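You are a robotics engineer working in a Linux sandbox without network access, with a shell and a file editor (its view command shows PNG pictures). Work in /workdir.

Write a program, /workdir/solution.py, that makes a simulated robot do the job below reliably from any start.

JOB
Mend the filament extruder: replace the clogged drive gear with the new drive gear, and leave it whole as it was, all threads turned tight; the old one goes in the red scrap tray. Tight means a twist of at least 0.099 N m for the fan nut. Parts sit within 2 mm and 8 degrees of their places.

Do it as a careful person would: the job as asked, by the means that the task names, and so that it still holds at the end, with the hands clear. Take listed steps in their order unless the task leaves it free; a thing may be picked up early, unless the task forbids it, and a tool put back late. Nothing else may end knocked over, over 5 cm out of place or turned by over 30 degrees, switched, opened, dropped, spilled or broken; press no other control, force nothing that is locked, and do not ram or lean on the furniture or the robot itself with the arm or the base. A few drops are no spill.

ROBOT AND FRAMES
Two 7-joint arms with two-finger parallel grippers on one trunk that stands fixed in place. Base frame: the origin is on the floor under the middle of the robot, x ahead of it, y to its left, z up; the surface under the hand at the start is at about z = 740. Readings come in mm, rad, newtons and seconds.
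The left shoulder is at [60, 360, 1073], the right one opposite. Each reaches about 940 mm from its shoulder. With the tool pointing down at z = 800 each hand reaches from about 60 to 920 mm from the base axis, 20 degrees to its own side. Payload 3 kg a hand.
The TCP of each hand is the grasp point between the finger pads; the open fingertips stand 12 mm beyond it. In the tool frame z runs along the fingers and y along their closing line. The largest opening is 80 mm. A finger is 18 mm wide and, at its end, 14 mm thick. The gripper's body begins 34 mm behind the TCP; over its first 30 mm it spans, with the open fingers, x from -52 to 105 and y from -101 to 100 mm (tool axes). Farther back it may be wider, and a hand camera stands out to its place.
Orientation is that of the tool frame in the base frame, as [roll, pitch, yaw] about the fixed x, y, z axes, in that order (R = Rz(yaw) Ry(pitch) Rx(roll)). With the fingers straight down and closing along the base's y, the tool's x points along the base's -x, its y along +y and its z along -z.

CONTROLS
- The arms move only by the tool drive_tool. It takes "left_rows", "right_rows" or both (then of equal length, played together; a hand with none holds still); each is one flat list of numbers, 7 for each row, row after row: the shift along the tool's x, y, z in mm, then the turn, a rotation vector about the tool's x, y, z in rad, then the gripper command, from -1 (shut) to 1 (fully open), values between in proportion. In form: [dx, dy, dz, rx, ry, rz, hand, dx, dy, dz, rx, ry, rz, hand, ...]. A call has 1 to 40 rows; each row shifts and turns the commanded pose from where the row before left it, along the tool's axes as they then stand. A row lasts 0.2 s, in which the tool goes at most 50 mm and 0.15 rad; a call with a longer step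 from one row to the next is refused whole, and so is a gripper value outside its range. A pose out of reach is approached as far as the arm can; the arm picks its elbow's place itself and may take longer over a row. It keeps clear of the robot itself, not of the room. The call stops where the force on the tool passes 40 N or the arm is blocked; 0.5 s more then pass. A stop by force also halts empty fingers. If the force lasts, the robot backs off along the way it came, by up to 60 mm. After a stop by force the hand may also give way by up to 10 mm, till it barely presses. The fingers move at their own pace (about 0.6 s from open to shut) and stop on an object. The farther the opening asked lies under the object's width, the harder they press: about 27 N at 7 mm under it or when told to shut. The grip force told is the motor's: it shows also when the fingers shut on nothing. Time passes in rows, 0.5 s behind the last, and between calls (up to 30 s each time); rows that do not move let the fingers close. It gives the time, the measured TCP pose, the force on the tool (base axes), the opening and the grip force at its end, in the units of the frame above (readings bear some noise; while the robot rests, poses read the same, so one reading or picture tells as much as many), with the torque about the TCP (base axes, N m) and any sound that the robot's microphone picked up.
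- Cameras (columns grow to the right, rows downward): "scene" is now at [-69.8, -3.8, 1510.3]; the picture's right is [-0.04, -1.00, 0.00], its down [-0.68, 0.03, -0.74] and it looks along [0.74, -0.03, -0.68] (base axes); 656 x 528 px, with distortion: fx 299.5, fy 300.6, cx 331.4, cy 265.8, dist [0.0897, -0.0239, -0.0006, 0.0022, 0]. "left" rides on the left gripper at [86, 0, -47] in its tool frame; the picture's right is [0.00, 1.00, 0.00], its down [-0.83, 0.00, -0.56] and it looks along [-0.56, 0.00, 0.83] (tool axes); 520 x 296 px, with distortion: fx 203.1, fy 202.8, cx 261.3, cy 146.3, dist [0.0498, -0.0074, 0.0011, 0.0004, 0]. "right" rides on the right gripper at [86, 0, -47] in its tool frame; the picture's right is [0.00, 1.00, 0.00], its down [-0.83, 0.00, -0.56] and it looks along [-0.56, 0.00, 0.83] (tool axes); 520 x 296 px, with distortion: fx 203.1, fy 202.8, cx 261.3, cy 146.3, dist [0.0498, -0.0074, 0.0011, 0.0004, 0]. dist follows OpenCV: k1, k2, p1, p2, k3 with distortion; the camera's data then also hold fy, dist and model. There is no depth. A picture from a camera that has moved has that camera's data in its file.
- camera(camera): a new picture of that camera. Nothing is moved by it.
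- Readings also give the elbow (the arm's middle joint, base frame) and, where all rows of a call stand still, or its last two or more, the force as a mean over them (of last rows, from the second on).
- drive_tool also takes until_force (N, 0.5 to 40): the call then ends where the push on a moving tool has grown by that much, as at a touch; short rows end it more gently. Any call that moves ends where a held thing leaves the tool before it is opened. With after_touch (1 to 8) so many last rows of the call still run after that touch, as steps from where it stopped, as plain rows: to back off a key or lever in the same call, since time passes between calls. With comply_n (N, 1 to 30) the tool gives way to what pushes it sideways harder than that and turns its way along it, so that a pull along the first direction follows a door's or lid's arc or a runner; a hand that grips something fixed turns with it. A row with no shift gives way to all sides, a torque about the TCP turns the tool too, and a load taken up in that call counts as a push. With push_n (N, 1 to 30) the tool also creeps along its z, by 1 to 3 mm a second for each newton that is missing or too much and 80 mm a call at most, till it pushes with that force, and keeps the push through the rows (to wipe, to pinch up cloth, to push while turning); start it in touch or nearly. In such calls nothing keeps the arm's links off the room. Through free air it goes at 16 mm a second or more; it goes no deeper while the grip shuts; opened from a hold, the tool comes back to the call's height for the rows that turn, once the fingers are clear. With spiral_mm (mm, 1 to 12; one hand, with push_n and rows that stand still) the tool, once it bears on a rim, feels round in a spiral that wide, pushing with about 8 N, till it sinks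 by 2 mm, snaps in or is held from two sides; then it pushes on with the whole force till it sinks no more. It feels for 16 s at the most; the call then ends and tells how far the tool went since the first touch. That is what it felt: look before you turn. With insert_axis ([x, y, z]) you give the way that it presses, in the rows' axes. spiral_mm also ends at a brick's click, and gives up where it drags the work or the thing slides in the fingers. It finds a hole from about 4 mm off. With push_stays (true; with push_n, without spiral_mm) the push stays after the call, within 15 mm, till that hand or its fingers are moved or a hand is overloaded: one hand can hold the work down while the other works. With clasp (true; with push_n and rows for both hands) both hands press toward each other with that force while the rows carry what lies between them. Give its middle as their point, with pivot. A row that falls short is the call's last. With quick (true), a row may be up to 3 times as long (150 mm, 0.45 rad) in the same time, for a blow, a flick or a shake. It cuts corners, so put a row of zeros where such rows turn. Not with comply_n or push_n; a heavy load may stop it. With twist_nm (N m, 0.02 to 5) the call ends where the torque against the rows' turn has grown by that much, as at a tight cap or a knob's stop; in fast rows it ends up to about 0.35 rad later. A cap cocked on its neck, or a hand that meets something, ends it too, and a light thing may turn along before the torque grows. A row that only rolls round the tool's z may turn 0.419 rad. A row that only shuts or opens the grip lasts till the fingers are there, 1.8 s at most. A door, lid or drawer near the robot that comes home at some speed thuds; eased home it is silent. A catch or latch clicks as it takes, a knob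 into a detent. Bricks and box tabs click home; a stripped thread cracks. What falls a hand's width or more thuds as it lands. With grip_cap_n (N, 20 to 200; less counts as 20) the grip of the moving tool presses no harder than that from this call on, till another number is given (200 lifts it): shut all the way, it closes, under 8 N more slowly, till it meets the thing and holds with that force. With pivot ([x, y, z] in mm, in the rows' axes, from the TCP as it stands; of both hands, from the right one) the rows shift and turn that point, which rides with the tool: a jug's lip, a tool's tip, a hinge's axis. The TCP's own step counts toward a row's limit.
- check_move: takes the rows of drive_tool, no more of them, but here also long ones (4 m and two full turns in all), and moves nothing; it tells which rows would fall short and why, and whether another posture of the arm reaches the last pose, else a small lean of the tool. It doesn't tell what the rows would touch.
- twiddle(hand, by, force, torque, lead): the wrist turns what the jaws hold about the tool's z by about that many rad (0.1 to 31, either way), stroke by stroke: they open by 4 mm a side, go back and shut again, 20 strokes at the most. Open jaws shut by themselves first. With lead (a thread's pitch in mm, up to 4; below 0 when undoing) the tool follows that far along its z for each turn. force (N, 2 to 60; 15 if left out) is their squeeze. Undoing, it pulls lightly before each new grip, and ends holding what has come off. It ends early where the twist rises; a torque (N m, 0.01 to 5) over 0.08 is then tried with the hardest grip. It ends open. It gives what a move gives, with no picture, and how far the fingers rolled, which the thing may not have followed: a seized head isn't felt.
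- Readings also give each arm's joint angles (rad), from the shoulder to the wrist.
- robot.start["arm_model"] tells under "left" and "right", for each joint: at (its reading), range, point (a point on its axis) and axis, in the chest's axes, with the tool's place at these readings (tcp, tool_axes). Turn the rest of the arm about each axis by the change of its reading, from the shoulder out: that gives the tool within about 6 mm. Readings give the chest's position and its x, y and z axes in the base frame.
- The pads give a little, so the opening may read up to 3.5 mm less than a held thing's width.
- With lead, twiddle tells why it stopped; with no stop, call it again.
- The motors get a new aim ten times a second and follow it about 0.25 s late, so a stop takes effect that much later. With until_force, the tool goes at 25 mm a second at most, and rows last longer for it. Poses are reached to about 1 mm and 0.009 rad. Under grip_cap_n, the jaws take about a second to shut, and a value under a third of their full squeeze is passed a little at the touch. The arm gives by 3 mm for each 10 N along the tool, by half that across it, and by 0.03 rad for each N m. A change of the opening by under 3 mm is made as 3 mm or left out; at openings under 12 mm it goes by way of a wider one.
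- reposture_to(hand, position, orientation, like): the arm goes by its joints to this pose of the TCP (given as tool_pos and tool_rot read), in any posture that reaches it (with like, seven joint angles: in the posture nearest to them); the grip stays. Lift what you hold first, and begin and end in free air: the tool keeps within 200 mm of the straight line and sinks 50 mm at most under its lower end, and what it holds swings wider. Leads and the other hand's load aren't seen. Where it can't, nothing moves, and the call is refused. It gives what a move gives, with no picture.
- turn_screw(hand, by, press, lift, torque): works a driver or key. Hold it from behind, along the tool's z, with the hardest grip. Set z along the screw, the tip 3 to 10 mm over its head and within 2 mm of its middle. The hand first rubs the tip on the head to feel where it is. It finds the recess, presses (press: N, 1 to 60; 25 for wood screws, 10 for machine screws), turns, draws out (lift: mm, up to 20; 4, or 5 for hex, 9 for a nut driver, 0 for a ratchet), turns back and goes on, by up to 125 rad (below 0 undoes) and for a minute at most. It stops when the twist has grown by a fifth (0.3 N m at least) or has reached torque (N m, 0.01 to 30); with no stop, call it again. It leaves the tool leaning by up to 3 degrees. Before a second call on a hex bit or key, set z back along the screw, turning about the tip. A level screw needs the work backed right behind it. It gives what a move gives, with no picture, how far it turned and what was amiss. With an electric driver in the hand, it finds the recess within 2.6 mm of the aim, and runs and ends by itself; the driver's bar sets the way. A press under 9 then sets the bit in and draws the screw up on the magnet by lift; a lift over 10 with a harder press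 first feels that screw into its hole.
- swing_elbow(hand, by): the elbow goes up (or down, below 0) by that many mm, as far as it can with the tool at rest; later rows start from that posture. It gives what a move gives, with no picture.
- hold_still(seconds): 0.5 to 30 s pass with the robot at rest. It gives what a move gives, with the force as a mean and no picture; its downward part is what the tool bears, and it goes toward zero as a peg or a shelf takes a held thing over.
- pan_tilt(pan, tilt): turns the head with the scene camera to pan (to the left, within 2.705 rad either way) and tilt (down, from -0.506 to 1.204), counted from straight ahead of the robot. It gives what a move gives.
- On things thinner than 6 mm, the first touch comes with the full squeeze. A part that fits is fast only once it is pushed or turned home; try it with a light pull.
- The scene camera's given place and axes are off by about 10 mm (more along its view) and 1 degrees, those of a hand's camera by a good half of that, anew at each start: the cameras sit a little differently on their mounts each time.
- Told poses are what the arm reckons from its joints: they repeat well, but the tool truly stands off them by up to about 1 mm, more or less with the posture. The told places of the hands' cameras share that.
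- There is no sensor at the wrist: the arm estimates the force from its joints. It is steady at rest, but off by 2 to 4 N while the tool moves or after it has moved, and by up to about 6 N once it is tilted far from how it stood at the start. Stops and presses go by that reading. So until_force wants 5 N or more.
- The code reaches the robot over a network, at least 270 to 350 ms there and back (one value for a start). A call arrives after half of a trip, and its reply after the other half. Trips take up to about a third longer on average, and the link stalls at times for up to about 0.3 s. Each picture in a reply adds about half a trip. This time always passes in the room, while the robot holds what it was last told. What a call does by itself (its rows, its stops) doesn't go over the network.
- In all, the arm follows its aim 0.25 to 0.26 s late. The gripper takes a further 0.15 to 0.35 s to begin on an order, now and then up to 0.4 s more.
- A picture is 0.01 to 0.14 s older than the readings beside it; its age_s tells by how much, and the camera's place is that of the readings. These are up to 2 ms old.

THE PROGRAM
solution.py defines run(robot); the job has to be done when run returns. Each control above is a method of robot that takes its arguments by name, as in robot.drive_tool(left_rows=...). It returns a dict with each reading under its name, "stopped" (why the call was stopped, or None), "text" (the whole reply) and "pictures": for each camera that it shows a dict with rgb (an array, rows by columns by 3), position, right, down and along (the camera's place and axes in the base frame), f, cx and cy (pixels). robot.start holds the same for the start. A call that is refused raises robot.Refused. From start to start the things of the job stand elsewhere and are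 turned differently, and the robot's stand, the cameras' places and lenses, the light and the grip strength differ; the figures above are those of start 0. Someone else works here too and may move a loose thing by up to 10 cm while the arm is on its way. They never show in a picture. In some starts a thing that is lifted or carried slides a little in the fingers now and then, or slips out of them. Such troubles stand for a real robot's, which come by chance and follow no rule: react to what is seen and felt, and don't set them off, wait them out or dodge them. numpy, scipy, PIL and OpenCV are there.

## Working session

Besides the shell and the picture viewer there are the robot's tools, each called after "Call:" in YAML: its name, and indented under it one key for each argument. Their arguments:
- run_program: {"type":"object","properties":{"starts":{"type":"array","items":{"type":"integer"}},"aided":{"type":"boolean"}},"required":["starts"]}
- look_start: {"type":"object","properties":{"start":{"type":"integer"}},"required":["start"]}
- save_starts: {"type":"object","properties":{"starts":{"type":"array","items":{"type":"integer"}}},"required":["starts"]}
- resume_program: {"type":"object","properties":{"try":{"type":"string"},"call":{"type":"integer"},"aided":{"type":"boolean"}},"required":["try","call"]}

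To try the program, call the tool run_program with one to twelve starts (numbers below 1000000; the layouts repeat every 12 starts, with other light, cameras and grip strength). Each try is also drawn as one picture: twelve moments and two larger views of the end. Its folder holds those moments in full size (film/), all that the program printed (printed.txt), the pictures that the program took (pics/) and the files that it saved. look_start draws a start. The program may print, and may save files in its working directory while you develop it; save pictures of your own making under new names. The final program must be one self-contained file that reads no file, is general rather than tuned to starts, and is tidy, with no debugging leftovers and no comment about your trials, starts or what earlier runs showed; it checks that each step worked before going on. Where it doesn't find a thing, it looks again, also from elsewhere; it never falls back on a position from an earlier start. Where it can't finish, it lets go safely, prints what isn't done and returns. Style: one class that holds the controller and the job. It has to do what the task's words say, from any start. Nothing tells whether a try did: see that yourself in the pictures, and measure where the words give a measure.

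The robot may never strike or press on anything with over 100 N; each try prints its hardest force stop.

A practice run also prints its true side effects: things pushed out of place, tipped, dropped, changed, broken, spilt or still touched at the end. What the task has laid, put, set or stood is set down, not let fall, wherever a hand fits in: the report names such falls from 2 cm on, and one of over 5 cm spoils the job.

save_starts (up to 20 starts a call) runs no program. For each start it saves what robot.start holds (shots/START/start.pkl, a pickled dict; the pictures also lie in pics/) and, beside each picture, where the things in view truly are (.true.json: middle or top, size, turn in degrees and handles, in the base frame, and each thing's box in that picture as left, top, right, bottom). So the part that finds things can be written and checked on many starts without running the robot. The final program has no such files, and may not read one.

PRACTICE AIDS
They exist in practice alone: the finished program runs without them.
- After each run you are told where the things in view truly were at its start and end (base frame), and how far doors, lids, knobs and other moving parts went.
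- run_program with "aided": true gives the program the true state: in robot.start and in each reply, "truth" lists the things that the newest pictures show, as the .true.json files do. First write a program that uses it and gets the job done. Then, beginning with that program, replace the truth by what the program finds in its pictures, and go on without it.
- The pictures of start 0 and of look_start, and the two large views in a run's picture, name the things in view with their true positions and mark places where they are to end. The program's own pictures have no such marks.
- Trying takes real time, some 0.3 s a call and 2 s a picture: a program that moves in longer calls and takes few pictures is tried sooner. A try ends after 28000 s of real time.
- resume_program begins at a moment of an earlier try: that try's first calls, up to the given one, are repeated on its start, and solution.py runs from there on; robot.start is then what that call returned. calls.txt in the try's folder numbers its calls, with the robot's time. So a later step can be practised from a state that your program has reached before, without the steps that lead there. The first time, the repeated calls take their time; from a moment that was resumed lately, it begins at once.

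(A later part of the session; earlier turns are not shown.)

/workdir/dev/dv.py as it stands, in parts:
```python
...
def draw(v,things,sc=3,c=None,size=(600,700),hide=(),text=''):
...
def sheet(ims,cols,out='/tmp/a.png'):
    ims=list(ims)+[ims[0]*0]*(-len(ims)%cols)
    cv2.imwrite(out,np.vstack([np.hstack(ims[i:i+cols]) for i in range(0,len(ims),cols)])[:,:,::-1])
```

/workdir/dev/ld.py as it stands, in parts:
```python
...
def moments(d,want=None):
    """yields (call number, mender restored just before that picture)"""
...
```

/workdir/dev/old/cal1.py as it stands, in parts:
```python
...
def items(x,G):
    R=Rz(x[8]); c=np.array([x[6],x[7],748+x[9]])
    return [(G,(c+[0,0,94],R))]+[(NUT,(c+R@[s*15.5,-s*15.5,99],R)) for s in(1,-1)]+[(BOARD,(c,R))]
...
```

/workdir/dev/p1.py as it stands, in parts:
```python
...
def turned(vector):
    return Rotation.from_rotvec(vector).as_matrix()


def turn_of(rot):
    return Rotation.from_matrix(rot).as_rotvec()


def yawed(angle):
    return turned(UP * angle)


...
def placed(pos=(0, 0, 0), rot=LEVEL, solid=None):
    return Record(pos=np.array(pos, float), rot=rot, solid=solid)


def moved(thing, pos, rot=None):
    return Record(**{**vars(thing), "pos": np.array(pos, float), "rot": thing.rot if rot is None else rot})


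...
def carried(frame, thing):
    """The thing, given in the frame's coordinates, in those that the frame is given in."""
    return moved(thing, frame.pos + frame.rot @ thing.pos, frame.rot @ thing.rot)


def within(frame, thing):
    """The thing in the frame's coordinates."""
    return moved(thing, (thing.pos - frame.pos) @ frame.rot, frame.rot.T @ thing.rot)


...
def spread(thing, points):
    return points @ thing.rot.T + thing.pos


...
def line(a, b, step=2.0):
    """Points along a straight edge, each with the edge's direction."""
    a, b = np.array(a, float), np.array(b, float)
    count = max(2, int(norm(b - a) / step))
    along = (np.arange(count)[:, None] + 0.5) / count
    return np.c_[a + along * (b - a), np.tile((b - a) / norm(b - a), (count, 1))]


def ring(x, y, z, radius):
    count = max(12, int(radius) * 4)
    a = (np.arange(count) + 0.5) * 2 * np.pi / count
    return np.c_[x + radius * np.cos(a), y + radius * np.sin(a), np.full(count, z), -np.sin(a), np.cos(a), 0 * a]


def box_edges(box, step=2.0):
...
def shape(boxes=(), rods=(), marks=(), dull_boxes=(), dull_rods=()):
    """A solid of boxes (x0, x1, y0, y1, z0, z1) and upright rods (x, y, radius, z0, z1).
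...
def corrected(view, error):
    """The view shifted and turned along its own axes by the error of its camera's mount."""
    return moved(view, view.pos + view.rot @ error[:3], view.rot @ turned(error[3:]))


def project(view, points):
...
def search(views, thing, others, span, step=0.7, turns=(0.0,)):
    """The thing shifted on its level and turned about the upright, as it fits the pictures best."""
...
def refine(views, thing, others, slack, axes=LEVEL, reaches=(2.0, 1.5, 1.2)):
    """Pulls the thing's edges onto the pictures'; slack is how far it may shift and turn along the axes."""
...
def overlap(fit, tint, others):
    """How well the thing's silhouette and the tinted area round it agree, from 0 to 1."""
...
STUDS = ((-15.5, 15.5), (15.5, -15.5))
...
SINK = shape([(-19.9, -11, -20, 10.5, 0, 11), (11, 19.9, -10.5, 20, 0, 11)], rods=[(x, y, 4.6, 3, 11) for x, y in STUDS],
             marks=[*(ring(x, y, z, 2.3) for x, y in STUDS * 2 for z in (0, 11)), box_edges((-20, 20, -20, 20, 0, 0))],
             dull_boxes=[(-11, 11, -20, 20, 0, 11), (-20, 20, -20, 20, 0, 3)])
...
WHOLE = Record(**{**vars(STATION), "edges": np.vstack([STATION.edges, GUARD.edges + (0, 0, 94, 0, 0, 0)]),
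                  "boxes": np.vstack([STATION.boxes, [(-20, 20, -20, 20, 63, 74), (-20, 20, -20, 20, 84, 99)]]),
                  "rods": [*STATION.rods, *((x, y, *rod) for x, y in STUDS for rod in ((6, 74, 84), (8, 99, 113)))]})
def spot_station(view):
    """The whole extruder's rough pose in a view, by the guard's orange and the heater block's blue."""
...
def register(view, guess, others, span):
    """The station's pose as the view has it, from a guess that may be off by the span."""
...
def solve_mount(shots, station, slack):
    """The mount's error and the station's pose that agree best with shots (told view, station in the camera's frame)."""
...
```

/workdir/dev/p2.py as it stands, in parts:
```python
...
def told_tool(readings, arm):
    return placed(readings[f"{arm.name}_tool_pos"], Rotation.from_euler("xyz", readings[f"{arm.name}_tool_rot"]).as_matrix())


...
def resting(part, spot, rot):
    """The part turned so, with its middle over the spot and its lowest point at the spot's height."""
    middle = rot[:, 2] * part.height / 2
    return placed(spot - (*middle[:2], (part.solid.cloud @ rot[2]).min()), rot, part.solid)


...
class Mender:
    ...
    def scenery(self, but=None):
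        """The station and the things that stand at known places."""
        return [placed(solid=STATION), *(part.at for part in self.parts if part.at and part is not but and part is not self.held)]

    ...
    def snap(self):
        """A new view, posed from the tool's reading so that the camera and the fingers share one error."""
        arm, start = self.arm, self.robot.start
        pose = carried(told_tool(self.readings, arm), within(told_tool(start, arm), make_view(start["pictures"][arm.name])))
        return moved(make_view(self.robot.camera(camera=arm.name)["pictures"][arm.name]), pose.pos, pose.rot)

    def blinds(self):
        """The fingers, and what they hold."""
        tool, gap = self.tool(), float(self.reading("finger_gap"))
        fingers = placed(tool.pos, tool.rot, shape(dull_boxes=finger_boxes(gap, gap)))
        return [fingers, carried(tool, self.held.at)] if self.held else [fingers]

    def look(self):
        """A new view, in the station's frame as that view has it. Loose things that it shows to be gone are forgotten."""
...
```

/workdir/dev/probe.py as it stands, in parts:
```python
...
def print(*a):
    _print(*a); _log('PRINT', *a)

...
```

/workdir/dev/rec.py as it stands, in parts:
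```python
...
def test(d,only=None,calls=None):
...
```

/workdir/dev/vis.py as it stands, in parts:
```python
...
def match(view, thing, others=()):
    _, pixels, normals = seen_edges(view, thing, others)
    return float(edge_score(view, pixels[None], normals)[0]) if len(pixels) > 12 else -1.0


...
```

View /tmp/a.png

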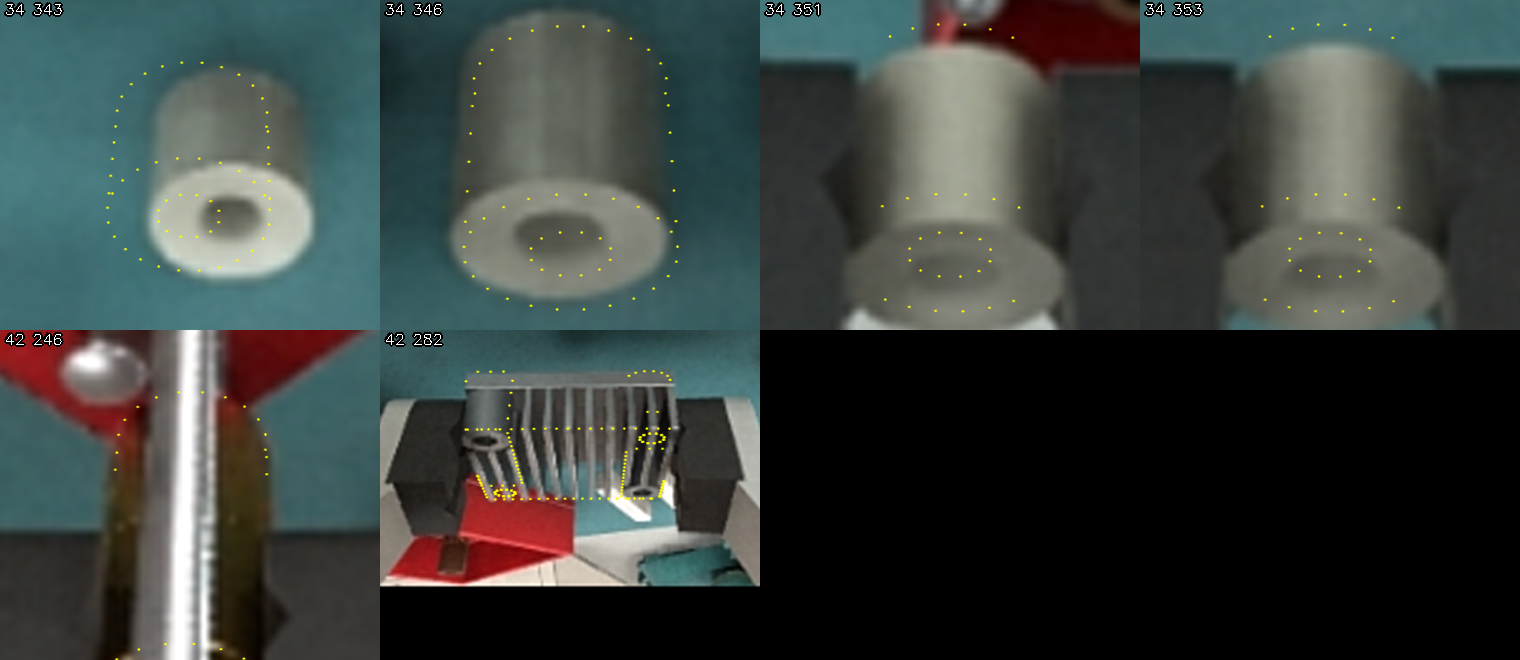

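```bash
cd /workdir/dev; pkill -f rec.py; cat /tmp/rec1.txt | grep -v Warn | tail -n +6 | cut -c1-190; cat > t4.py <<'E'
from ld import *
import warnings,glob,time; warnings.simplefilter('ignore')
np.set_printoptions(precision=2,suppress=True,linewidth=200)
SL=(30,30,0.2,0.001,0.001,0.2)
for d in sorted(glob.glob('../runs/01[459]*'))[int(sys.argv[1])::2]:
    M=[]
    for n,m in moments(d):
        M.append(m)
        if len(M)==9: break
    shots=[]; err=np.zeros(6); sc=[]; t=time.time(); first=None
    for k,m in enumerate(M):
        if k in (6,7): continue
        if k==5: first=(err,frame)
        told=m.snap(); view=corrected(told,err)
        if k==0: frame=m.frame; 
        guess=(k==0 and spot_station(view)) or frame
        m.frame=frame
        others=[carried(frame,x) for x in m.blinds()]
        fit=register(view,moved(placed(solid=WHOLE),guess.pos,guess.rot),others,9); sc.append(fit.score)
        shots.append((told,within(view,fit))); known=placed((*fit.pos[:2],748),yawed(turn_of(fit.rot)[2]))
        err,frame=solve_mount(shots,known,SL)
    res=[norm(carried(corrected(v,err),s).pos-frame.pos) for v,s in shots]
    v0=within(told_tool(m.readings,m.arm),told); P=np.array([0,0,10.])
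    dd=spread(corrected(v0,err),within(corrected(v0,first[0]),placed(P)).pos)-P
    print(d[-11:],np.array(sc),'res',np.array(res).round(1),first[1].pos[:2].round(1),frame.pos[:2].round(1),'yaw %.0f %.0f'%(turn_of(first[1].rot)[2]*1e3,turn_of(frame.rot)[2]*1e3),'dTCP',dd,'%.0fs'%(time.time()-t),flush=True)
E
python t4.py 0 > /tmp/c0.txt 2>&1 & python t4.py 1 > /tmp/c1.txt 2>&1; wait; sort /tmp/c0.txt /tmp/c1.txt
```

```text
019_start32 260 heat sink TRUE tilt 180 off 6 | tilt 180 axis [ 0. -0.] w 1.22 sc 0.55 tint 0.99 d [-1. -1. -0.] | 0: w1.04 s0.37 t0.99 | 0: w1.04 s0.37 t0.99
019_start32 314 new gear TRUE tilt 90 off 3 | tilt 90 axis [-0.93 -0.37] w 1.02 sc 0.38 tint 0.99 d [0. 0. 0.] rough 0.136 0.075 | 51: w0.86 s0.31 t0.95 | 61: w0.83 s0.30 t0.95
019_start32 332 new gear TRUE tilt 0 off 2 | tilt 0 axis [-0.  0.] w 1.17 sc 0.57 tint 0.91 d [-1. -1. -0.] rough 0.029 0.041 | 36: w0.69 s0.34 t0.73 | 90: w0.67 s0.26 t0.75
019_start32 367 heat sink TRUE tilt 180 off 6 | tilt 180 axis [0. 0.] w 1.21 sc 0.55 tint 0.99 d [ 0.  0. -1.] | 0: w1.04 s0.38 t0.99 | 0: w1.04 s0.38 t0.99
/015_start7 [0.6  0.59 0.62 0.65 0.62 0.57 0.51] res [0.5 0.5 0.5 0.4 0.4 0.4 0.6] [715.1  30. ] [715.1  30. ] yaw -10 -1 dTCP [-0.14  0.34  0.09] 11s
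014_start12 [0.6  0.59 0.63 0.64 0.62 0.6  0.52] res [0.3 0.4 0.1 0.2 0.3 0.2 1.2] [764.5 128.8] [764.3 128.6] yaw -1 -4 dTCP [-0.29  0.09  0.01] 10s
014_start13 [0.56 0.54 0.58 0.6  0.58 0.56 0.55] res [0.3 0.4 0.1 0.2 0.1 0.4 0.4] [764.7  30.2] [764.7  30.2] yaw 5 2 dTCP [0.   0.01 0.  ] 10s
014_start14 [0.61 0.59 0.61 0.64 0.62 0.6  0.55] res [0.4 0.1 0.4 0.4 0.3 0.3 0.7] [715.1 -19.7] [715.1 -19.6] yaw -12 -0 dTCP [-0.25  0.01 -0.02] 10s
014_start19 [0.59 0.58 0.6  0.64 0.59 0.57 0.46] res [0.5 0.2 0.3 0.4 0.2 0.3 0.5] [714.8  29.9] [714.8  29.9] yaw -4 -1 dTCP [-0.04  0.24 -0.01] 9s
015_start20 [0.61 0.6  0.63 0.65 0.64 0.57 0.61] res [0.3 0.2 0.2 0.5 0.3 0.4 0.3] [714.   30.4] [713.9  30.5] yaw -4 1 dTCP [-0.09 -0.03  0.1 ] 10s
015_start21 [0.6  0.6  0.62 0.64 0.61 0.57 0.53] res [0.2 0.4 0.2 0.3 0.5 0.2 0.5] [714.7 129. ] [714.8 129.1] yaw -12 -3 dTCP [-0.13  0.1   0.01] 10s
015_start22 [0.59 0.56 0.61 0.61 0.57 0.52 0.56] res [0.5 0.  0.3 0.7 0.3 0.2 0.5] [665.3  30. ] [665.1  29.8] yaw 6 -2 dTCP [-0.18  0.2   0.01] 10s
015_start23 [0.61 0.6  0.62 0.65 0.62 0.56 0.53] res [0.1 0.4 0.5 0.1 0.3 0.6 0.7] [714.6 179.8] [714.5 179.6] yaw -1 -2 dTCP [-0.2   0.28 -0.01] 10s
015_start24 [0.61 0.58 0.61 0.64 0.61 0.55 0.5 ] res [0.4 0.4 0.4 0.7 0.2 0.4 0.9] [765.2 129.4] [765.  129.2] yaw 3 -3 dTCP [-0.23  0.08  0.01] 11s
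015_start25 [0.61 0.61 0.63 0.65 0.65 0.58 0.61] res [0.2 0.2 0.2 0.3 0.4 0.4 0.1] [764.9  30. ] [764.9  30. ] yaw -5 -4 dTCP [-0.02  0.11  0.03] 11s
015_start26 [0.62 0.59 0.63 0.65 0.62 0.56 0.56] res [0.2 0.2 0.3 0.3 0.2 0.4 0.5] [714.9 -21. ] [714.7 -21.1] yaw 4 -1 dTCP [-0.28 -0.08  0.05] 11s
015_start27 [0.62 0.62 0.64 0.67 0.65 0.59 0.43] res [0.5 0.4 0.4 0.3 0.2 0.9 0.2] [714.9  29.2] [714.9  29.1] yaw -1 -3 dTCP [-0.17  0.02  0.11] 11s
015_start28 [0.61 0.59 0.62 0.64 0.62 0.56 0.54] res [0.3 0.3 0.1 0.2 0.4 0.3 0.7] [664.6 129.3] [664.5 129.3] yaw -8 -4 dTCP [-0.08  0.23  0.01] 11s
015_start29 [0.57 0.56 0.59 0.61 0.6  0.54 0.48] res [0.1 0.2 0.2 0.2 0.3 0.3 0.2] [714.6  79.9] [714.6  79.7] yaw 3 -2 dTCP [-0.08  0.21  0.03] 11s
015_start30 [0.61 0.6  0.61 0.64 0.62 0.54 0.49] res [0.5 0.2 0.2 0.3 0.5 0.5 0.6] [715.7  29.8] [715.5  29.4] yaw 7 -3 dTCP [-0.19  0.22  0.01] 11s
019_start31 [0.6  0.58 0.61 0.65 0.61 0.56 0.56] res [0.4 0.1 0.3 0.4 0.2 0.2 0.6] [714.8  29.9] [714.6  29.6] yaw 10 -1 dTCP [-0.06  0.14 -0.02] 10s
019_start32 [0.61 0.58 0.62 0.66 0.62 0.57 0.58] res [0.2 0.5 0.3 0.5 0.2 0.2 0.2] [714.9  30. ] [714.9  30. ] yaw -6 -2 dTCP [-0.07  0.06  0.04] 10s
019_start33 [0.64 0.62 0.64 0.68 0.63 0.6  0.59] res [0.2 0.2 0.3 0.3 0.3 0.4 0.3] [714.9 130. ] [714.9 130. ] yaw -5 -2 dTCP [-0.06  0.1   0.03] 10s
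019_start34 [0.62 0.58 0.63 0.66 0.61 0.57 0.58] res [0.4 0.3 0.3 0.1 0.4 0.1 0.2] [664.3  30.3] [664.4  30.5] yaw -12 1 dTCP [-0.04  0.09  0.03] 10s
019_start35 [0.59 0.58 0.61 0.63 0.62 0.55 0.55] res [0.1 0.1 0.3 0.4 0.2 0.4 0.3] [714.8 180.1] [714.8 180.1] yaw -5 -2 dTCP [-0.03  0.11  0.09] 10s
019_start36 [0.56 0.55 0.58 0.6  0.56 0.52 0.5 ] res [0.3 0.2 0.1 0.2 0.1 0.2 0.2] [764.9 130. ] [764.9 130. ] yaw -3 -4 dTCP [-0.04  0.07  0.02] 10s
019_start37 [0.61 0.61 0.62 0.65 0.63 0.58 0.59] res [0.1 0.3 0.3 0.2 0.1 0.2 0.3] [765.1  30.5] [765.1  30.5] yaw -1 -2 dTCP [-0.02  0.   -0.03] 10s
019_start38 [0.56 0.56 0.58 0.6  0.57 0.51 0.52] res [0.2 0.3 0.3 0.2 0.2 0.3 0.4] [714.3 -20.9] [714.3 -20.9] yaw -0 0 dTCP [-0.03 -0.01 -0.  ] 10s
019_start39 [0.6  0.59 0.61 0.63 0.61 0.56 0.57] res [0.5 0.1 0.3 0.4 0.1 0.3 0.4] [715.2  30.7] [715.2  30.7] yaw -2 -1 dTCP [-0.08  0.09  0.12] 10s
019_start40 [0.55 0.55 0.58 0.58 0.57 0.52 0.53] res [0.2 0.1 0.2 0.2 0.3 0.3 0.2] [665.1 129.6] [665.1 129.7] yaw -12 -6 dTCP [-0.06  0.08  0.06] 10s
019_start41 [0.59 0.58 0.6  0.63 0.61 0.55 0.55] res [0.4 0.3 0.1 0.3 0.2 0.3 0.2] [714.1  80.1] [714.   79.9] yaw -1 -6 dTCP [-0.06  0.09  0.01] 10s
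019_start42 [0.59 0.58 0.62 0.65 0.6  0.55 0.56] res [0.4 0.1 0.1 0.3 0.1 0.1 0.1] [715.1  29.9] [715.1  29.7] yaw 7 0 dTCP [-0.06  0.06  0.01] 10s
```

```bash
cd /workdir/dev; grep -h "EXAMINE heat" ../runs/019_start{31,34,38,41,42,36}/log.txt | cut -c1-70 | tr '\n' ';'; cat > t5.py <<'E'
import warnings; warnings.simplefilter('ignore')
from rec import *
for d,calls in eval(sys.argv[1]): test('../runs/019_start%d'%d,None,calls)
E
python t5.py "[(31,[339,349,358,376]),(39,[254,262])]" > /tmp/r1.txt & python t5.py "[(32,[385,389,395,401])]" > /tmp/r2.txt; wait; cat /tmp/r1.txt /tmp/r2.txt | cut -c1-200
```

```text
    EXAMINE heat sink [-122.43   25.64   -8.  ] call 339 cpu 34;    EXAMINE heat sink [-124.36   94.73   -8.  ] call 349 cpu 33;    EXAMINE heat sink [-123.87 -130.98   -8.  ] call 358 cpu 30;    EXAMINE heat sink [-123.72 -121.94   -8.  ] call 367 cpu 34;    EXAMINE heat sink [-68.91 136.79   0.  ] call 376 cpu 34;    EXAMINE heat sink [-122.35   28.15   -8.  ] call 394 cpu 35;    EXAMINE heat sink [-123.58  153.65   -8.  ] call 403 cpu 35;    EXAMINE heat sink [-123.05   16.59   -8.  ] call 412 cpu 34;    EXAMINE heat sink [-123.49  -48.41   -8.  ] call 421 cpu 34;    EXAMINE heat sink [-123.34  205.81   -8.  ] call 430 cpu 33;    EXAMINE heat sink [ 40.17 149.85   0.  ] call 297 cpu 36;    EXAMINE heat sink [ 40.75 150.03   0.  ] call 306 cpu 34;    EXAMINE heat sink [ 28.51 150.92   0.  ] call 324 cpu 34;    EXAMINE heat sink [-43.38 -50.34   0.  ] call 221 cpu 33;    EXAMINE heat sink [-36.21 144.44   0.  ] call 303 cpu 35;    EXAMINE heat sink [-36.31 144.67   0.  ] call 312 cpu 35;    EXAMINE heat sink [-47.8  145.34   0.  ] call 330 cpu 34;    EXAMINE heat sink [-56.11  77.81   0.  ] call 345 cpu 33;    EXAMINE heat sink [-70.14 119.93   0.  ] call 317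 cpu 36;    EXAMINE heat sink [-70.09 118.81   0.  ] call 326 cpu 33;    EXAMINE heat sink [-79.88 120.19   0.  ] call 344 cpu 34;    EXAMINE heat sink [-10.05  54.18   0.  ] call 220 cpu 35;    EXAMINE heat sink [ 174.7  -271.45   -8.  ] call 292 cpu 9;    EXAMINE heat sink [-22.78 108.74   0.  ] call 308 cpu 33;    EXAMINE heat sink [-59.5   61.03   0.  ] call 221 cpu 33;    EXAMINE heat sink [-83.01  99.     0.  ] call 295 cpu 32;    EXAMINE heat sink [-62.66 -93.38   0.  ] call 313 cpu 35;    EXAMINE heat sink [ -81.94 -118.15    0.  ] call 317 cpu 34;    EXAMINE heat sink [-80.69  98.85   0.  ] call 335 cpu 34;019_start31 339 heat sink TRUE tilt 90 off 100 | tilt 121 axis [-0.85 -0.01] w 0.57 sc 0.36 tint 0.65 d [ 41. 107.   6.] | 43: w0.59 s0.26 t0.92 | 34: w0.59 s0.17 t0.97
019_start31 349 heat sink TRUE tilt 90 off 48 | tilt 109 axis [-0.94  0.  ] w 0.62 sc 0.39 tint 0.75 d [40.  8.  7.] | 40: w0.59 s0.20 t0.94 | 140: w0.58 s0.22 t0.91
019_start31 358 heat sink TRUE tilt 90 off 253 | tilt 51 axis [ 0.78 -0.  ] w 0.63 sc 0.32 tint 0.62 d [ 35. 235.   9.] | 180: w0.65 s0.15 t0.98 | 180: w0.65 s0.15 t0.98
019_start31 376 heat sink TRUE tilt 90 off 22 | tilt 90 axis [-0.7  -0.71] w 0.93 sc 0.36 tint 0.55 d [-1.  0.  0.] | 90: w0.65 s0.27 t0.68 | 90: w0.65 s0.26 t0.69
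019_start39 254 clogged gear TRUE tilt 90 off 37 |  | 0: w0.91 s0.17 t1.00 | 41: w0.90 s0.22 t1.00
019_start39 262 clogged gear TRUE tilt 90 off 127 | tilt 42 axis [-0.47  0.48] w 0.99 sc 0.34 tint 0.70 d [  43. -108.  -42.] rough 0.046 0.055 | 0: w0.99 s0.31 t0.98 | 56: w0.98 s0.29 t0.87
019_start32 385 heat sink TRUE tilt 90 off 31 |  | 90: w0.40 s0.13 t0.44 | 180: w0.36 s0.11 t0.48
019_start32 389 heat sink TRUE tilt 90 off 17 |  | 90: w0.66 s0.30 t0.14 | 90: w0.66 s0.30 t0.14
019_start32 395 heat sink TRUE tilt 90 off 26 |  | 113: w0.65 s0.20 t0.53 | 121: w0.64 s0.24 t0.58
019_start32 401 heat sink TRUE tilt 90 off 20 | tilt 74 axis [0.96 0.01] w 0.77 sc 0.30 tint 0.52 d [-6. -1. -2.] | 90: w0.75 s0.31 t0.46 | 90: w0.75 s0.31 t0.47
```

```bash
cd /workdir/dev; cat > t3.py <<'E'
from ld import *
import warnings; warnings.simplefilter('ignore')
ims=[]
for d,ns,key in (('019_start32',(387,389,399,401),'sink'),('019_start34',(304,306),'sink'),('019_start39',(252,254),'clog')):
    for n,m in moments('../runs/'+d,ns):
        v=m.look(); v.rgb=m.rgb; T=[x for x in m.truth if key in x['name']][0]; c=within(m.frame,placed(T['centre'])).pos
        ims.append(draw(v,[],3,c,(380,330),text=d[-2:]+' %d'%n))
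        if key=='clog': print(v.image[tuple(project(v,c)[::-1].astype(int))], v.image[tuple(project(v,c+(15,0,-6))[::-1].astype(int))])
sheet(ims,4)
E
rm -f /tmp/a.png; python t3.py
```

```text
[82.2  56.91 35.48] [130.62  40.65  44.47]
[109.35  67.13  37.54] [88.45 37.41 29.83]
```

View /tmp/a.png

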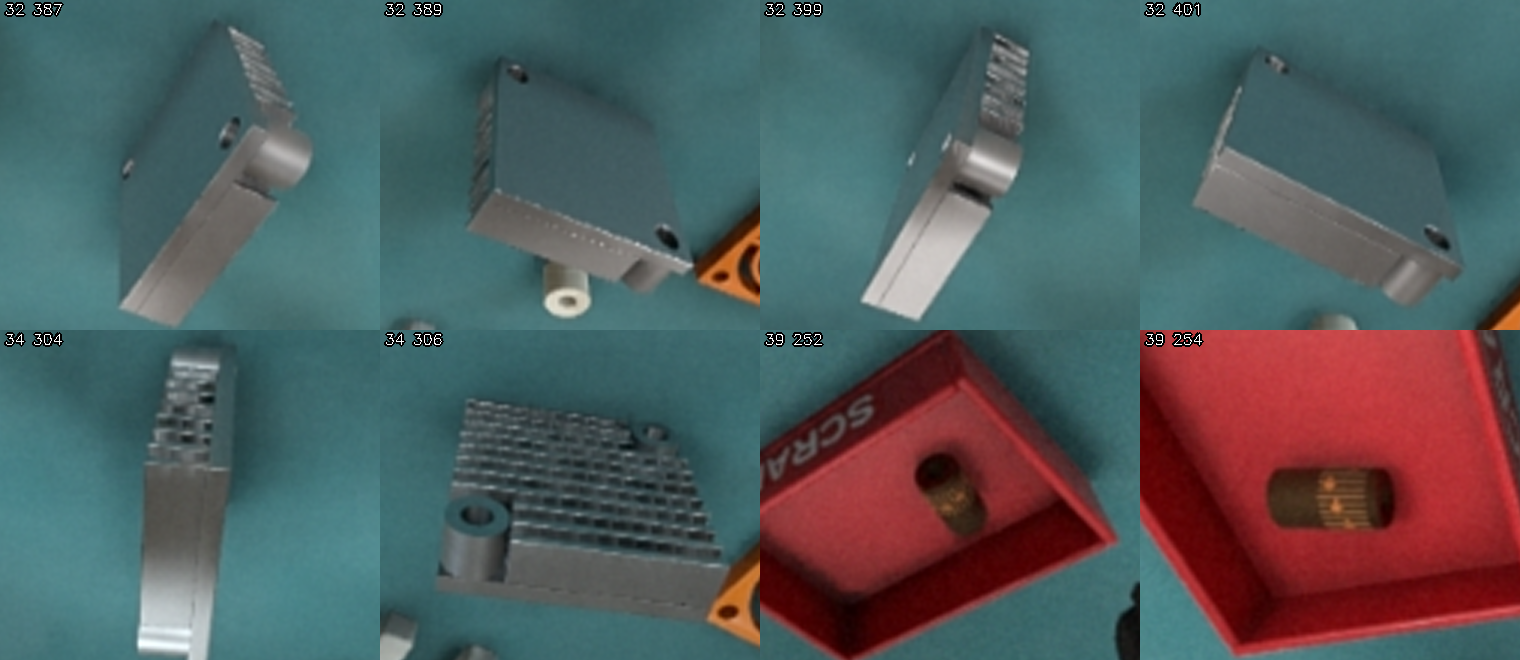

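```bash
cd /workdir/dev; cp p1.py old/p1_019.py; cp p2.py old/p2_019.py; cat > t6.py <<'E'
from ld import *
import warnings,re; warnings.simplefilter('ignore')
np.set_printoptions(precision=2,suppress=True,linewidth=200)
holes=[*(ring(x, y, z, 2.3) for x, y in STUDS * 2 for z in (0, 11))]
rods=[(x, y, 4.6, 3, 11) for x, y in STUDS]
V={'old':SINK,
 'z3':shape([(-19.9, -11, -20, 10.5, 3, 11), (11, 19.9, -10.5, 20, 3, 11)], rods=rods, marks=[*holes, box_edges((-20, 20, -20, 20, 0, 0))], dull_boxes=[(-11, 11, -20, 20, 0, 11), (-20, 20, -20, 20, 0, 3)]),
 'lines':shape(rods=rods, marks=[*holes, box_edges((-20, 20, -20, 20, 0, 0)), *(line(np.multiply(a,(s,s,1)),np.multiply(b,(s,s,1))) for s in (1,-1) for a,b in (((19.9,-10.5,11),(19.9,20,11)),((19.9,20,0),(19.9,20,11)),((19.9,-10.5,3),(19.9,-10.5,11)),((11,-10.5,11),(11,20,11))))], dull_boxes=[(-19.9, -11, -20, 10.5, 3, 11), (11, 19.9, -10.5, 20, 3, 11),(-11, 11, -20, 20, 0, 11), (-20, 20, -20, 20, 0, 3)]),
 'lines2':shape(rods=rods, marks=[*holes, box_edges((-20, 20, -20, 20, 0, 0)), *(line(np.multiply(a,(s,s,1)),np.multiply(b,(s,s,1))) for s in (1,-1) for a,b in (((19.9,-10.5,11),(19.9,20,11)),((19.9,20,0),(19.9,20,11)),((19.9,-10.5,3),(19.9,-10.5,11))))], dull_boxes=[(-19.9, -11, -20, 10.5, 3, 11), (11, 19.9, -10.5, 20, 3, 11),(-11, 11, -20, 20, 0, 11), (-20, 20, -20, 20, 0, 3)]),
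}
print(list(V))
for d,ns in (('019_start32',((387,389),(399,401),(365,367))),('019_start34',((304,306),)),('019_start31',((374,376),))):
    for pair in ns:
        M=[m for n,m in moments('../runs/'+d,pair)]; views=[m.look() for m in M]; m=M[1]; part=m.stack[6]
        T=[x for x in m.truth if 'sink' in x['name']][0]; c=within(m.frame,placed(T['centre'])).pos*(1,1,0); out=[]
        for k,S in V.items():
            part.solid=S; tip=np.radians(T['tilt'])
            found=[search(views,resting(part,c,yawed(t)@turned((tip,0,0))@yawed(sp)),m.scenery(),3,1.5) for t in np.arange(0,6.28,0.1) for sp in (0,np.pi/2)]
            F=[refine(views,g,m.scenery(),(2,2,.01,.001,.001,.1),reaches=(4,3,2,1.5,1.2)) for g in sorted(found,key=lambda f:-f.score)[:5]]
            f=max(F,key=lambda f:f.score); out.append('%.2f/%.2f'%(f.score,overlap(f,'grey',m.scenery())))
        print(d,pair,T['tilt'],out,flush=True)
for d in ('019_start33','019_start39','019_start40','015_start21'):
    L=open('../runs/'+d+'/log.txt').read().split('\n')
    ns=[int(L[i-1].split()[0]) for i,l in enumerate(L) if re.match(r'\s+(sight|hold|seat) heat',l) and 'look' in L[i-1]]
    for n,m in moments('../runs/'+d,ns):
        v=m.look(); part=m.stack[6]; out=[]
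        if m.held: t=v.blinds.pop()
        else: t=part.at
        for k,S in V.items():
            t.solid=S; f=refine([v],search([v],t,m.scenery(part),2),m.scenery(part),(2,2,.01,.001,.001,.1)); out.append('%.2f %s'%(f.score,(f.pos-t.pos)[:2].round(1)))
        print(d,n,'held' if m.held else t.pos.round(),out,flush=True)
E
python t6.py
```

```text
['old', 'z3', 'lines', 'lines2']
019_start32 (387, 389) 90 ['0.30/0.46', '0.32/0.46', '0.34/0.46', '0.34/0.46']
019_start32 (399, 401) 90 ['0.34/0.58', '0.34/0.58', '0.36/0.58', '0.36/0.58']
019_start32 (365, 367) 180 ['0.55/0.88', '0.61/0.88', '0.62/0.88', '0.62/0.88']
019_start34 (304, 306) 90 ['0.40/0.91', '0.34/0.91', '0.38/0.91', '0.39/0.91']
019_start31 (374, 376) 90 ['0.36/0.75', '0.36/0.75', '0.38/0.75', '0.39/0.75']
019_start33 226 held ['0.54 [ 1.8 -0.7]', '0.54 [ 1.8 -0.7]', '0.57 [ 1.8 -0.7]', '0.56 [ 1.7 -0.7]']
019_start33 231 [ -80. -190.    0.] ['0.58 [ 0.9 -0.8]', '0.59 [ 0.9 -0.8]', '0.61 [ 0.9 -0.8]', '0.59 [ 0.9 -0.8]']
019_start39 223 held ['0.51 [ 0.2 -0.6]', '0.51 [ 0.2 -0.6]', '0.55 [ 0.2 -0.6]', '0.52 [ 0.3 -0.6]']
019_start39 228 [ 40. 150.   0.] ['0.65 [-0.3 -0.4]', '0.66 [-0.3 -0.4]', '0.66 [-0.3 -0.4]', '0.65 [-0.3 -0.4]']
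019_start40 227 held ['0.48 [-0.4 -0.2]', '0.48 [-0.4 -0.2]', '0.50 [-0.4 -0.2]', '0.49 [-0.4 -0.2]']
019_start40 232 [-80. -90.   0.] ['0.53 [-0.5 -0.6]', '0.53 [-0.5 -0.6]', '0.55 [-0.5 -0.7]', '0.54 [-0.5 -0.7]']
019_start40 270 [-80. -91.   0.] ['0.51 [-0.1  0. ]', '0.51 [-0.1  0. ]', '0.53 [-0.1  0. ]', '0.53 [-0.1  0. ]']
019_start40 273 [-81. -91.   0.] ['0.52 [-0.4 -0. ]', '0.52 [-0.4 -0. ]', '0.53 [-0.4 -0. ]', '0.53 [-0.4 -0.1]']
019_start40 278 held ['0.45 [ 0.1 -0.2]', '0.46 [ 0.1 -0.2]', '0.48 [ 0.1 -0.2]', '0.44 [ 0.1 -0.2]']
019_start40 285 [ 0.  0. 63.] ['0.51 [-0.3  0.7]', '0.52 [-0.3  0.7]', '0.53 [-0.3  0.7]', '0.52 [-0.3  0.7]']
015_start21 202 [-80. 200.   0.] ['0.63 [0.7 0.1]', '0.64 [0.8 0.1]', '0.65 [0.8 0.1]', '0.62 [0.8 0.1]']
015_start21 260 [-79. 200.  -0.] ['0.61 [-0.  -0.3]', '0.61 [-0.  -0.3]', '0.63 [-0.  -0.3]', '0.59 [-0.  -0.3]']
015_start21 263 [-79. 200.   0.] ['0.53 [-0.2 -0.1]', '0.54 [-0.2 -0.1]', '0.55 [-0.2 -0.1]', '0.52 [-0.2 -0.1]']
015_start21 275 [ 0.  0. 63.] ['0.56 [-0.3  0.3]', '0.57 [-0.3  0.3]', '0.57 [-0.3  0.4]', '0.53 [-0.3  0.4]']
```

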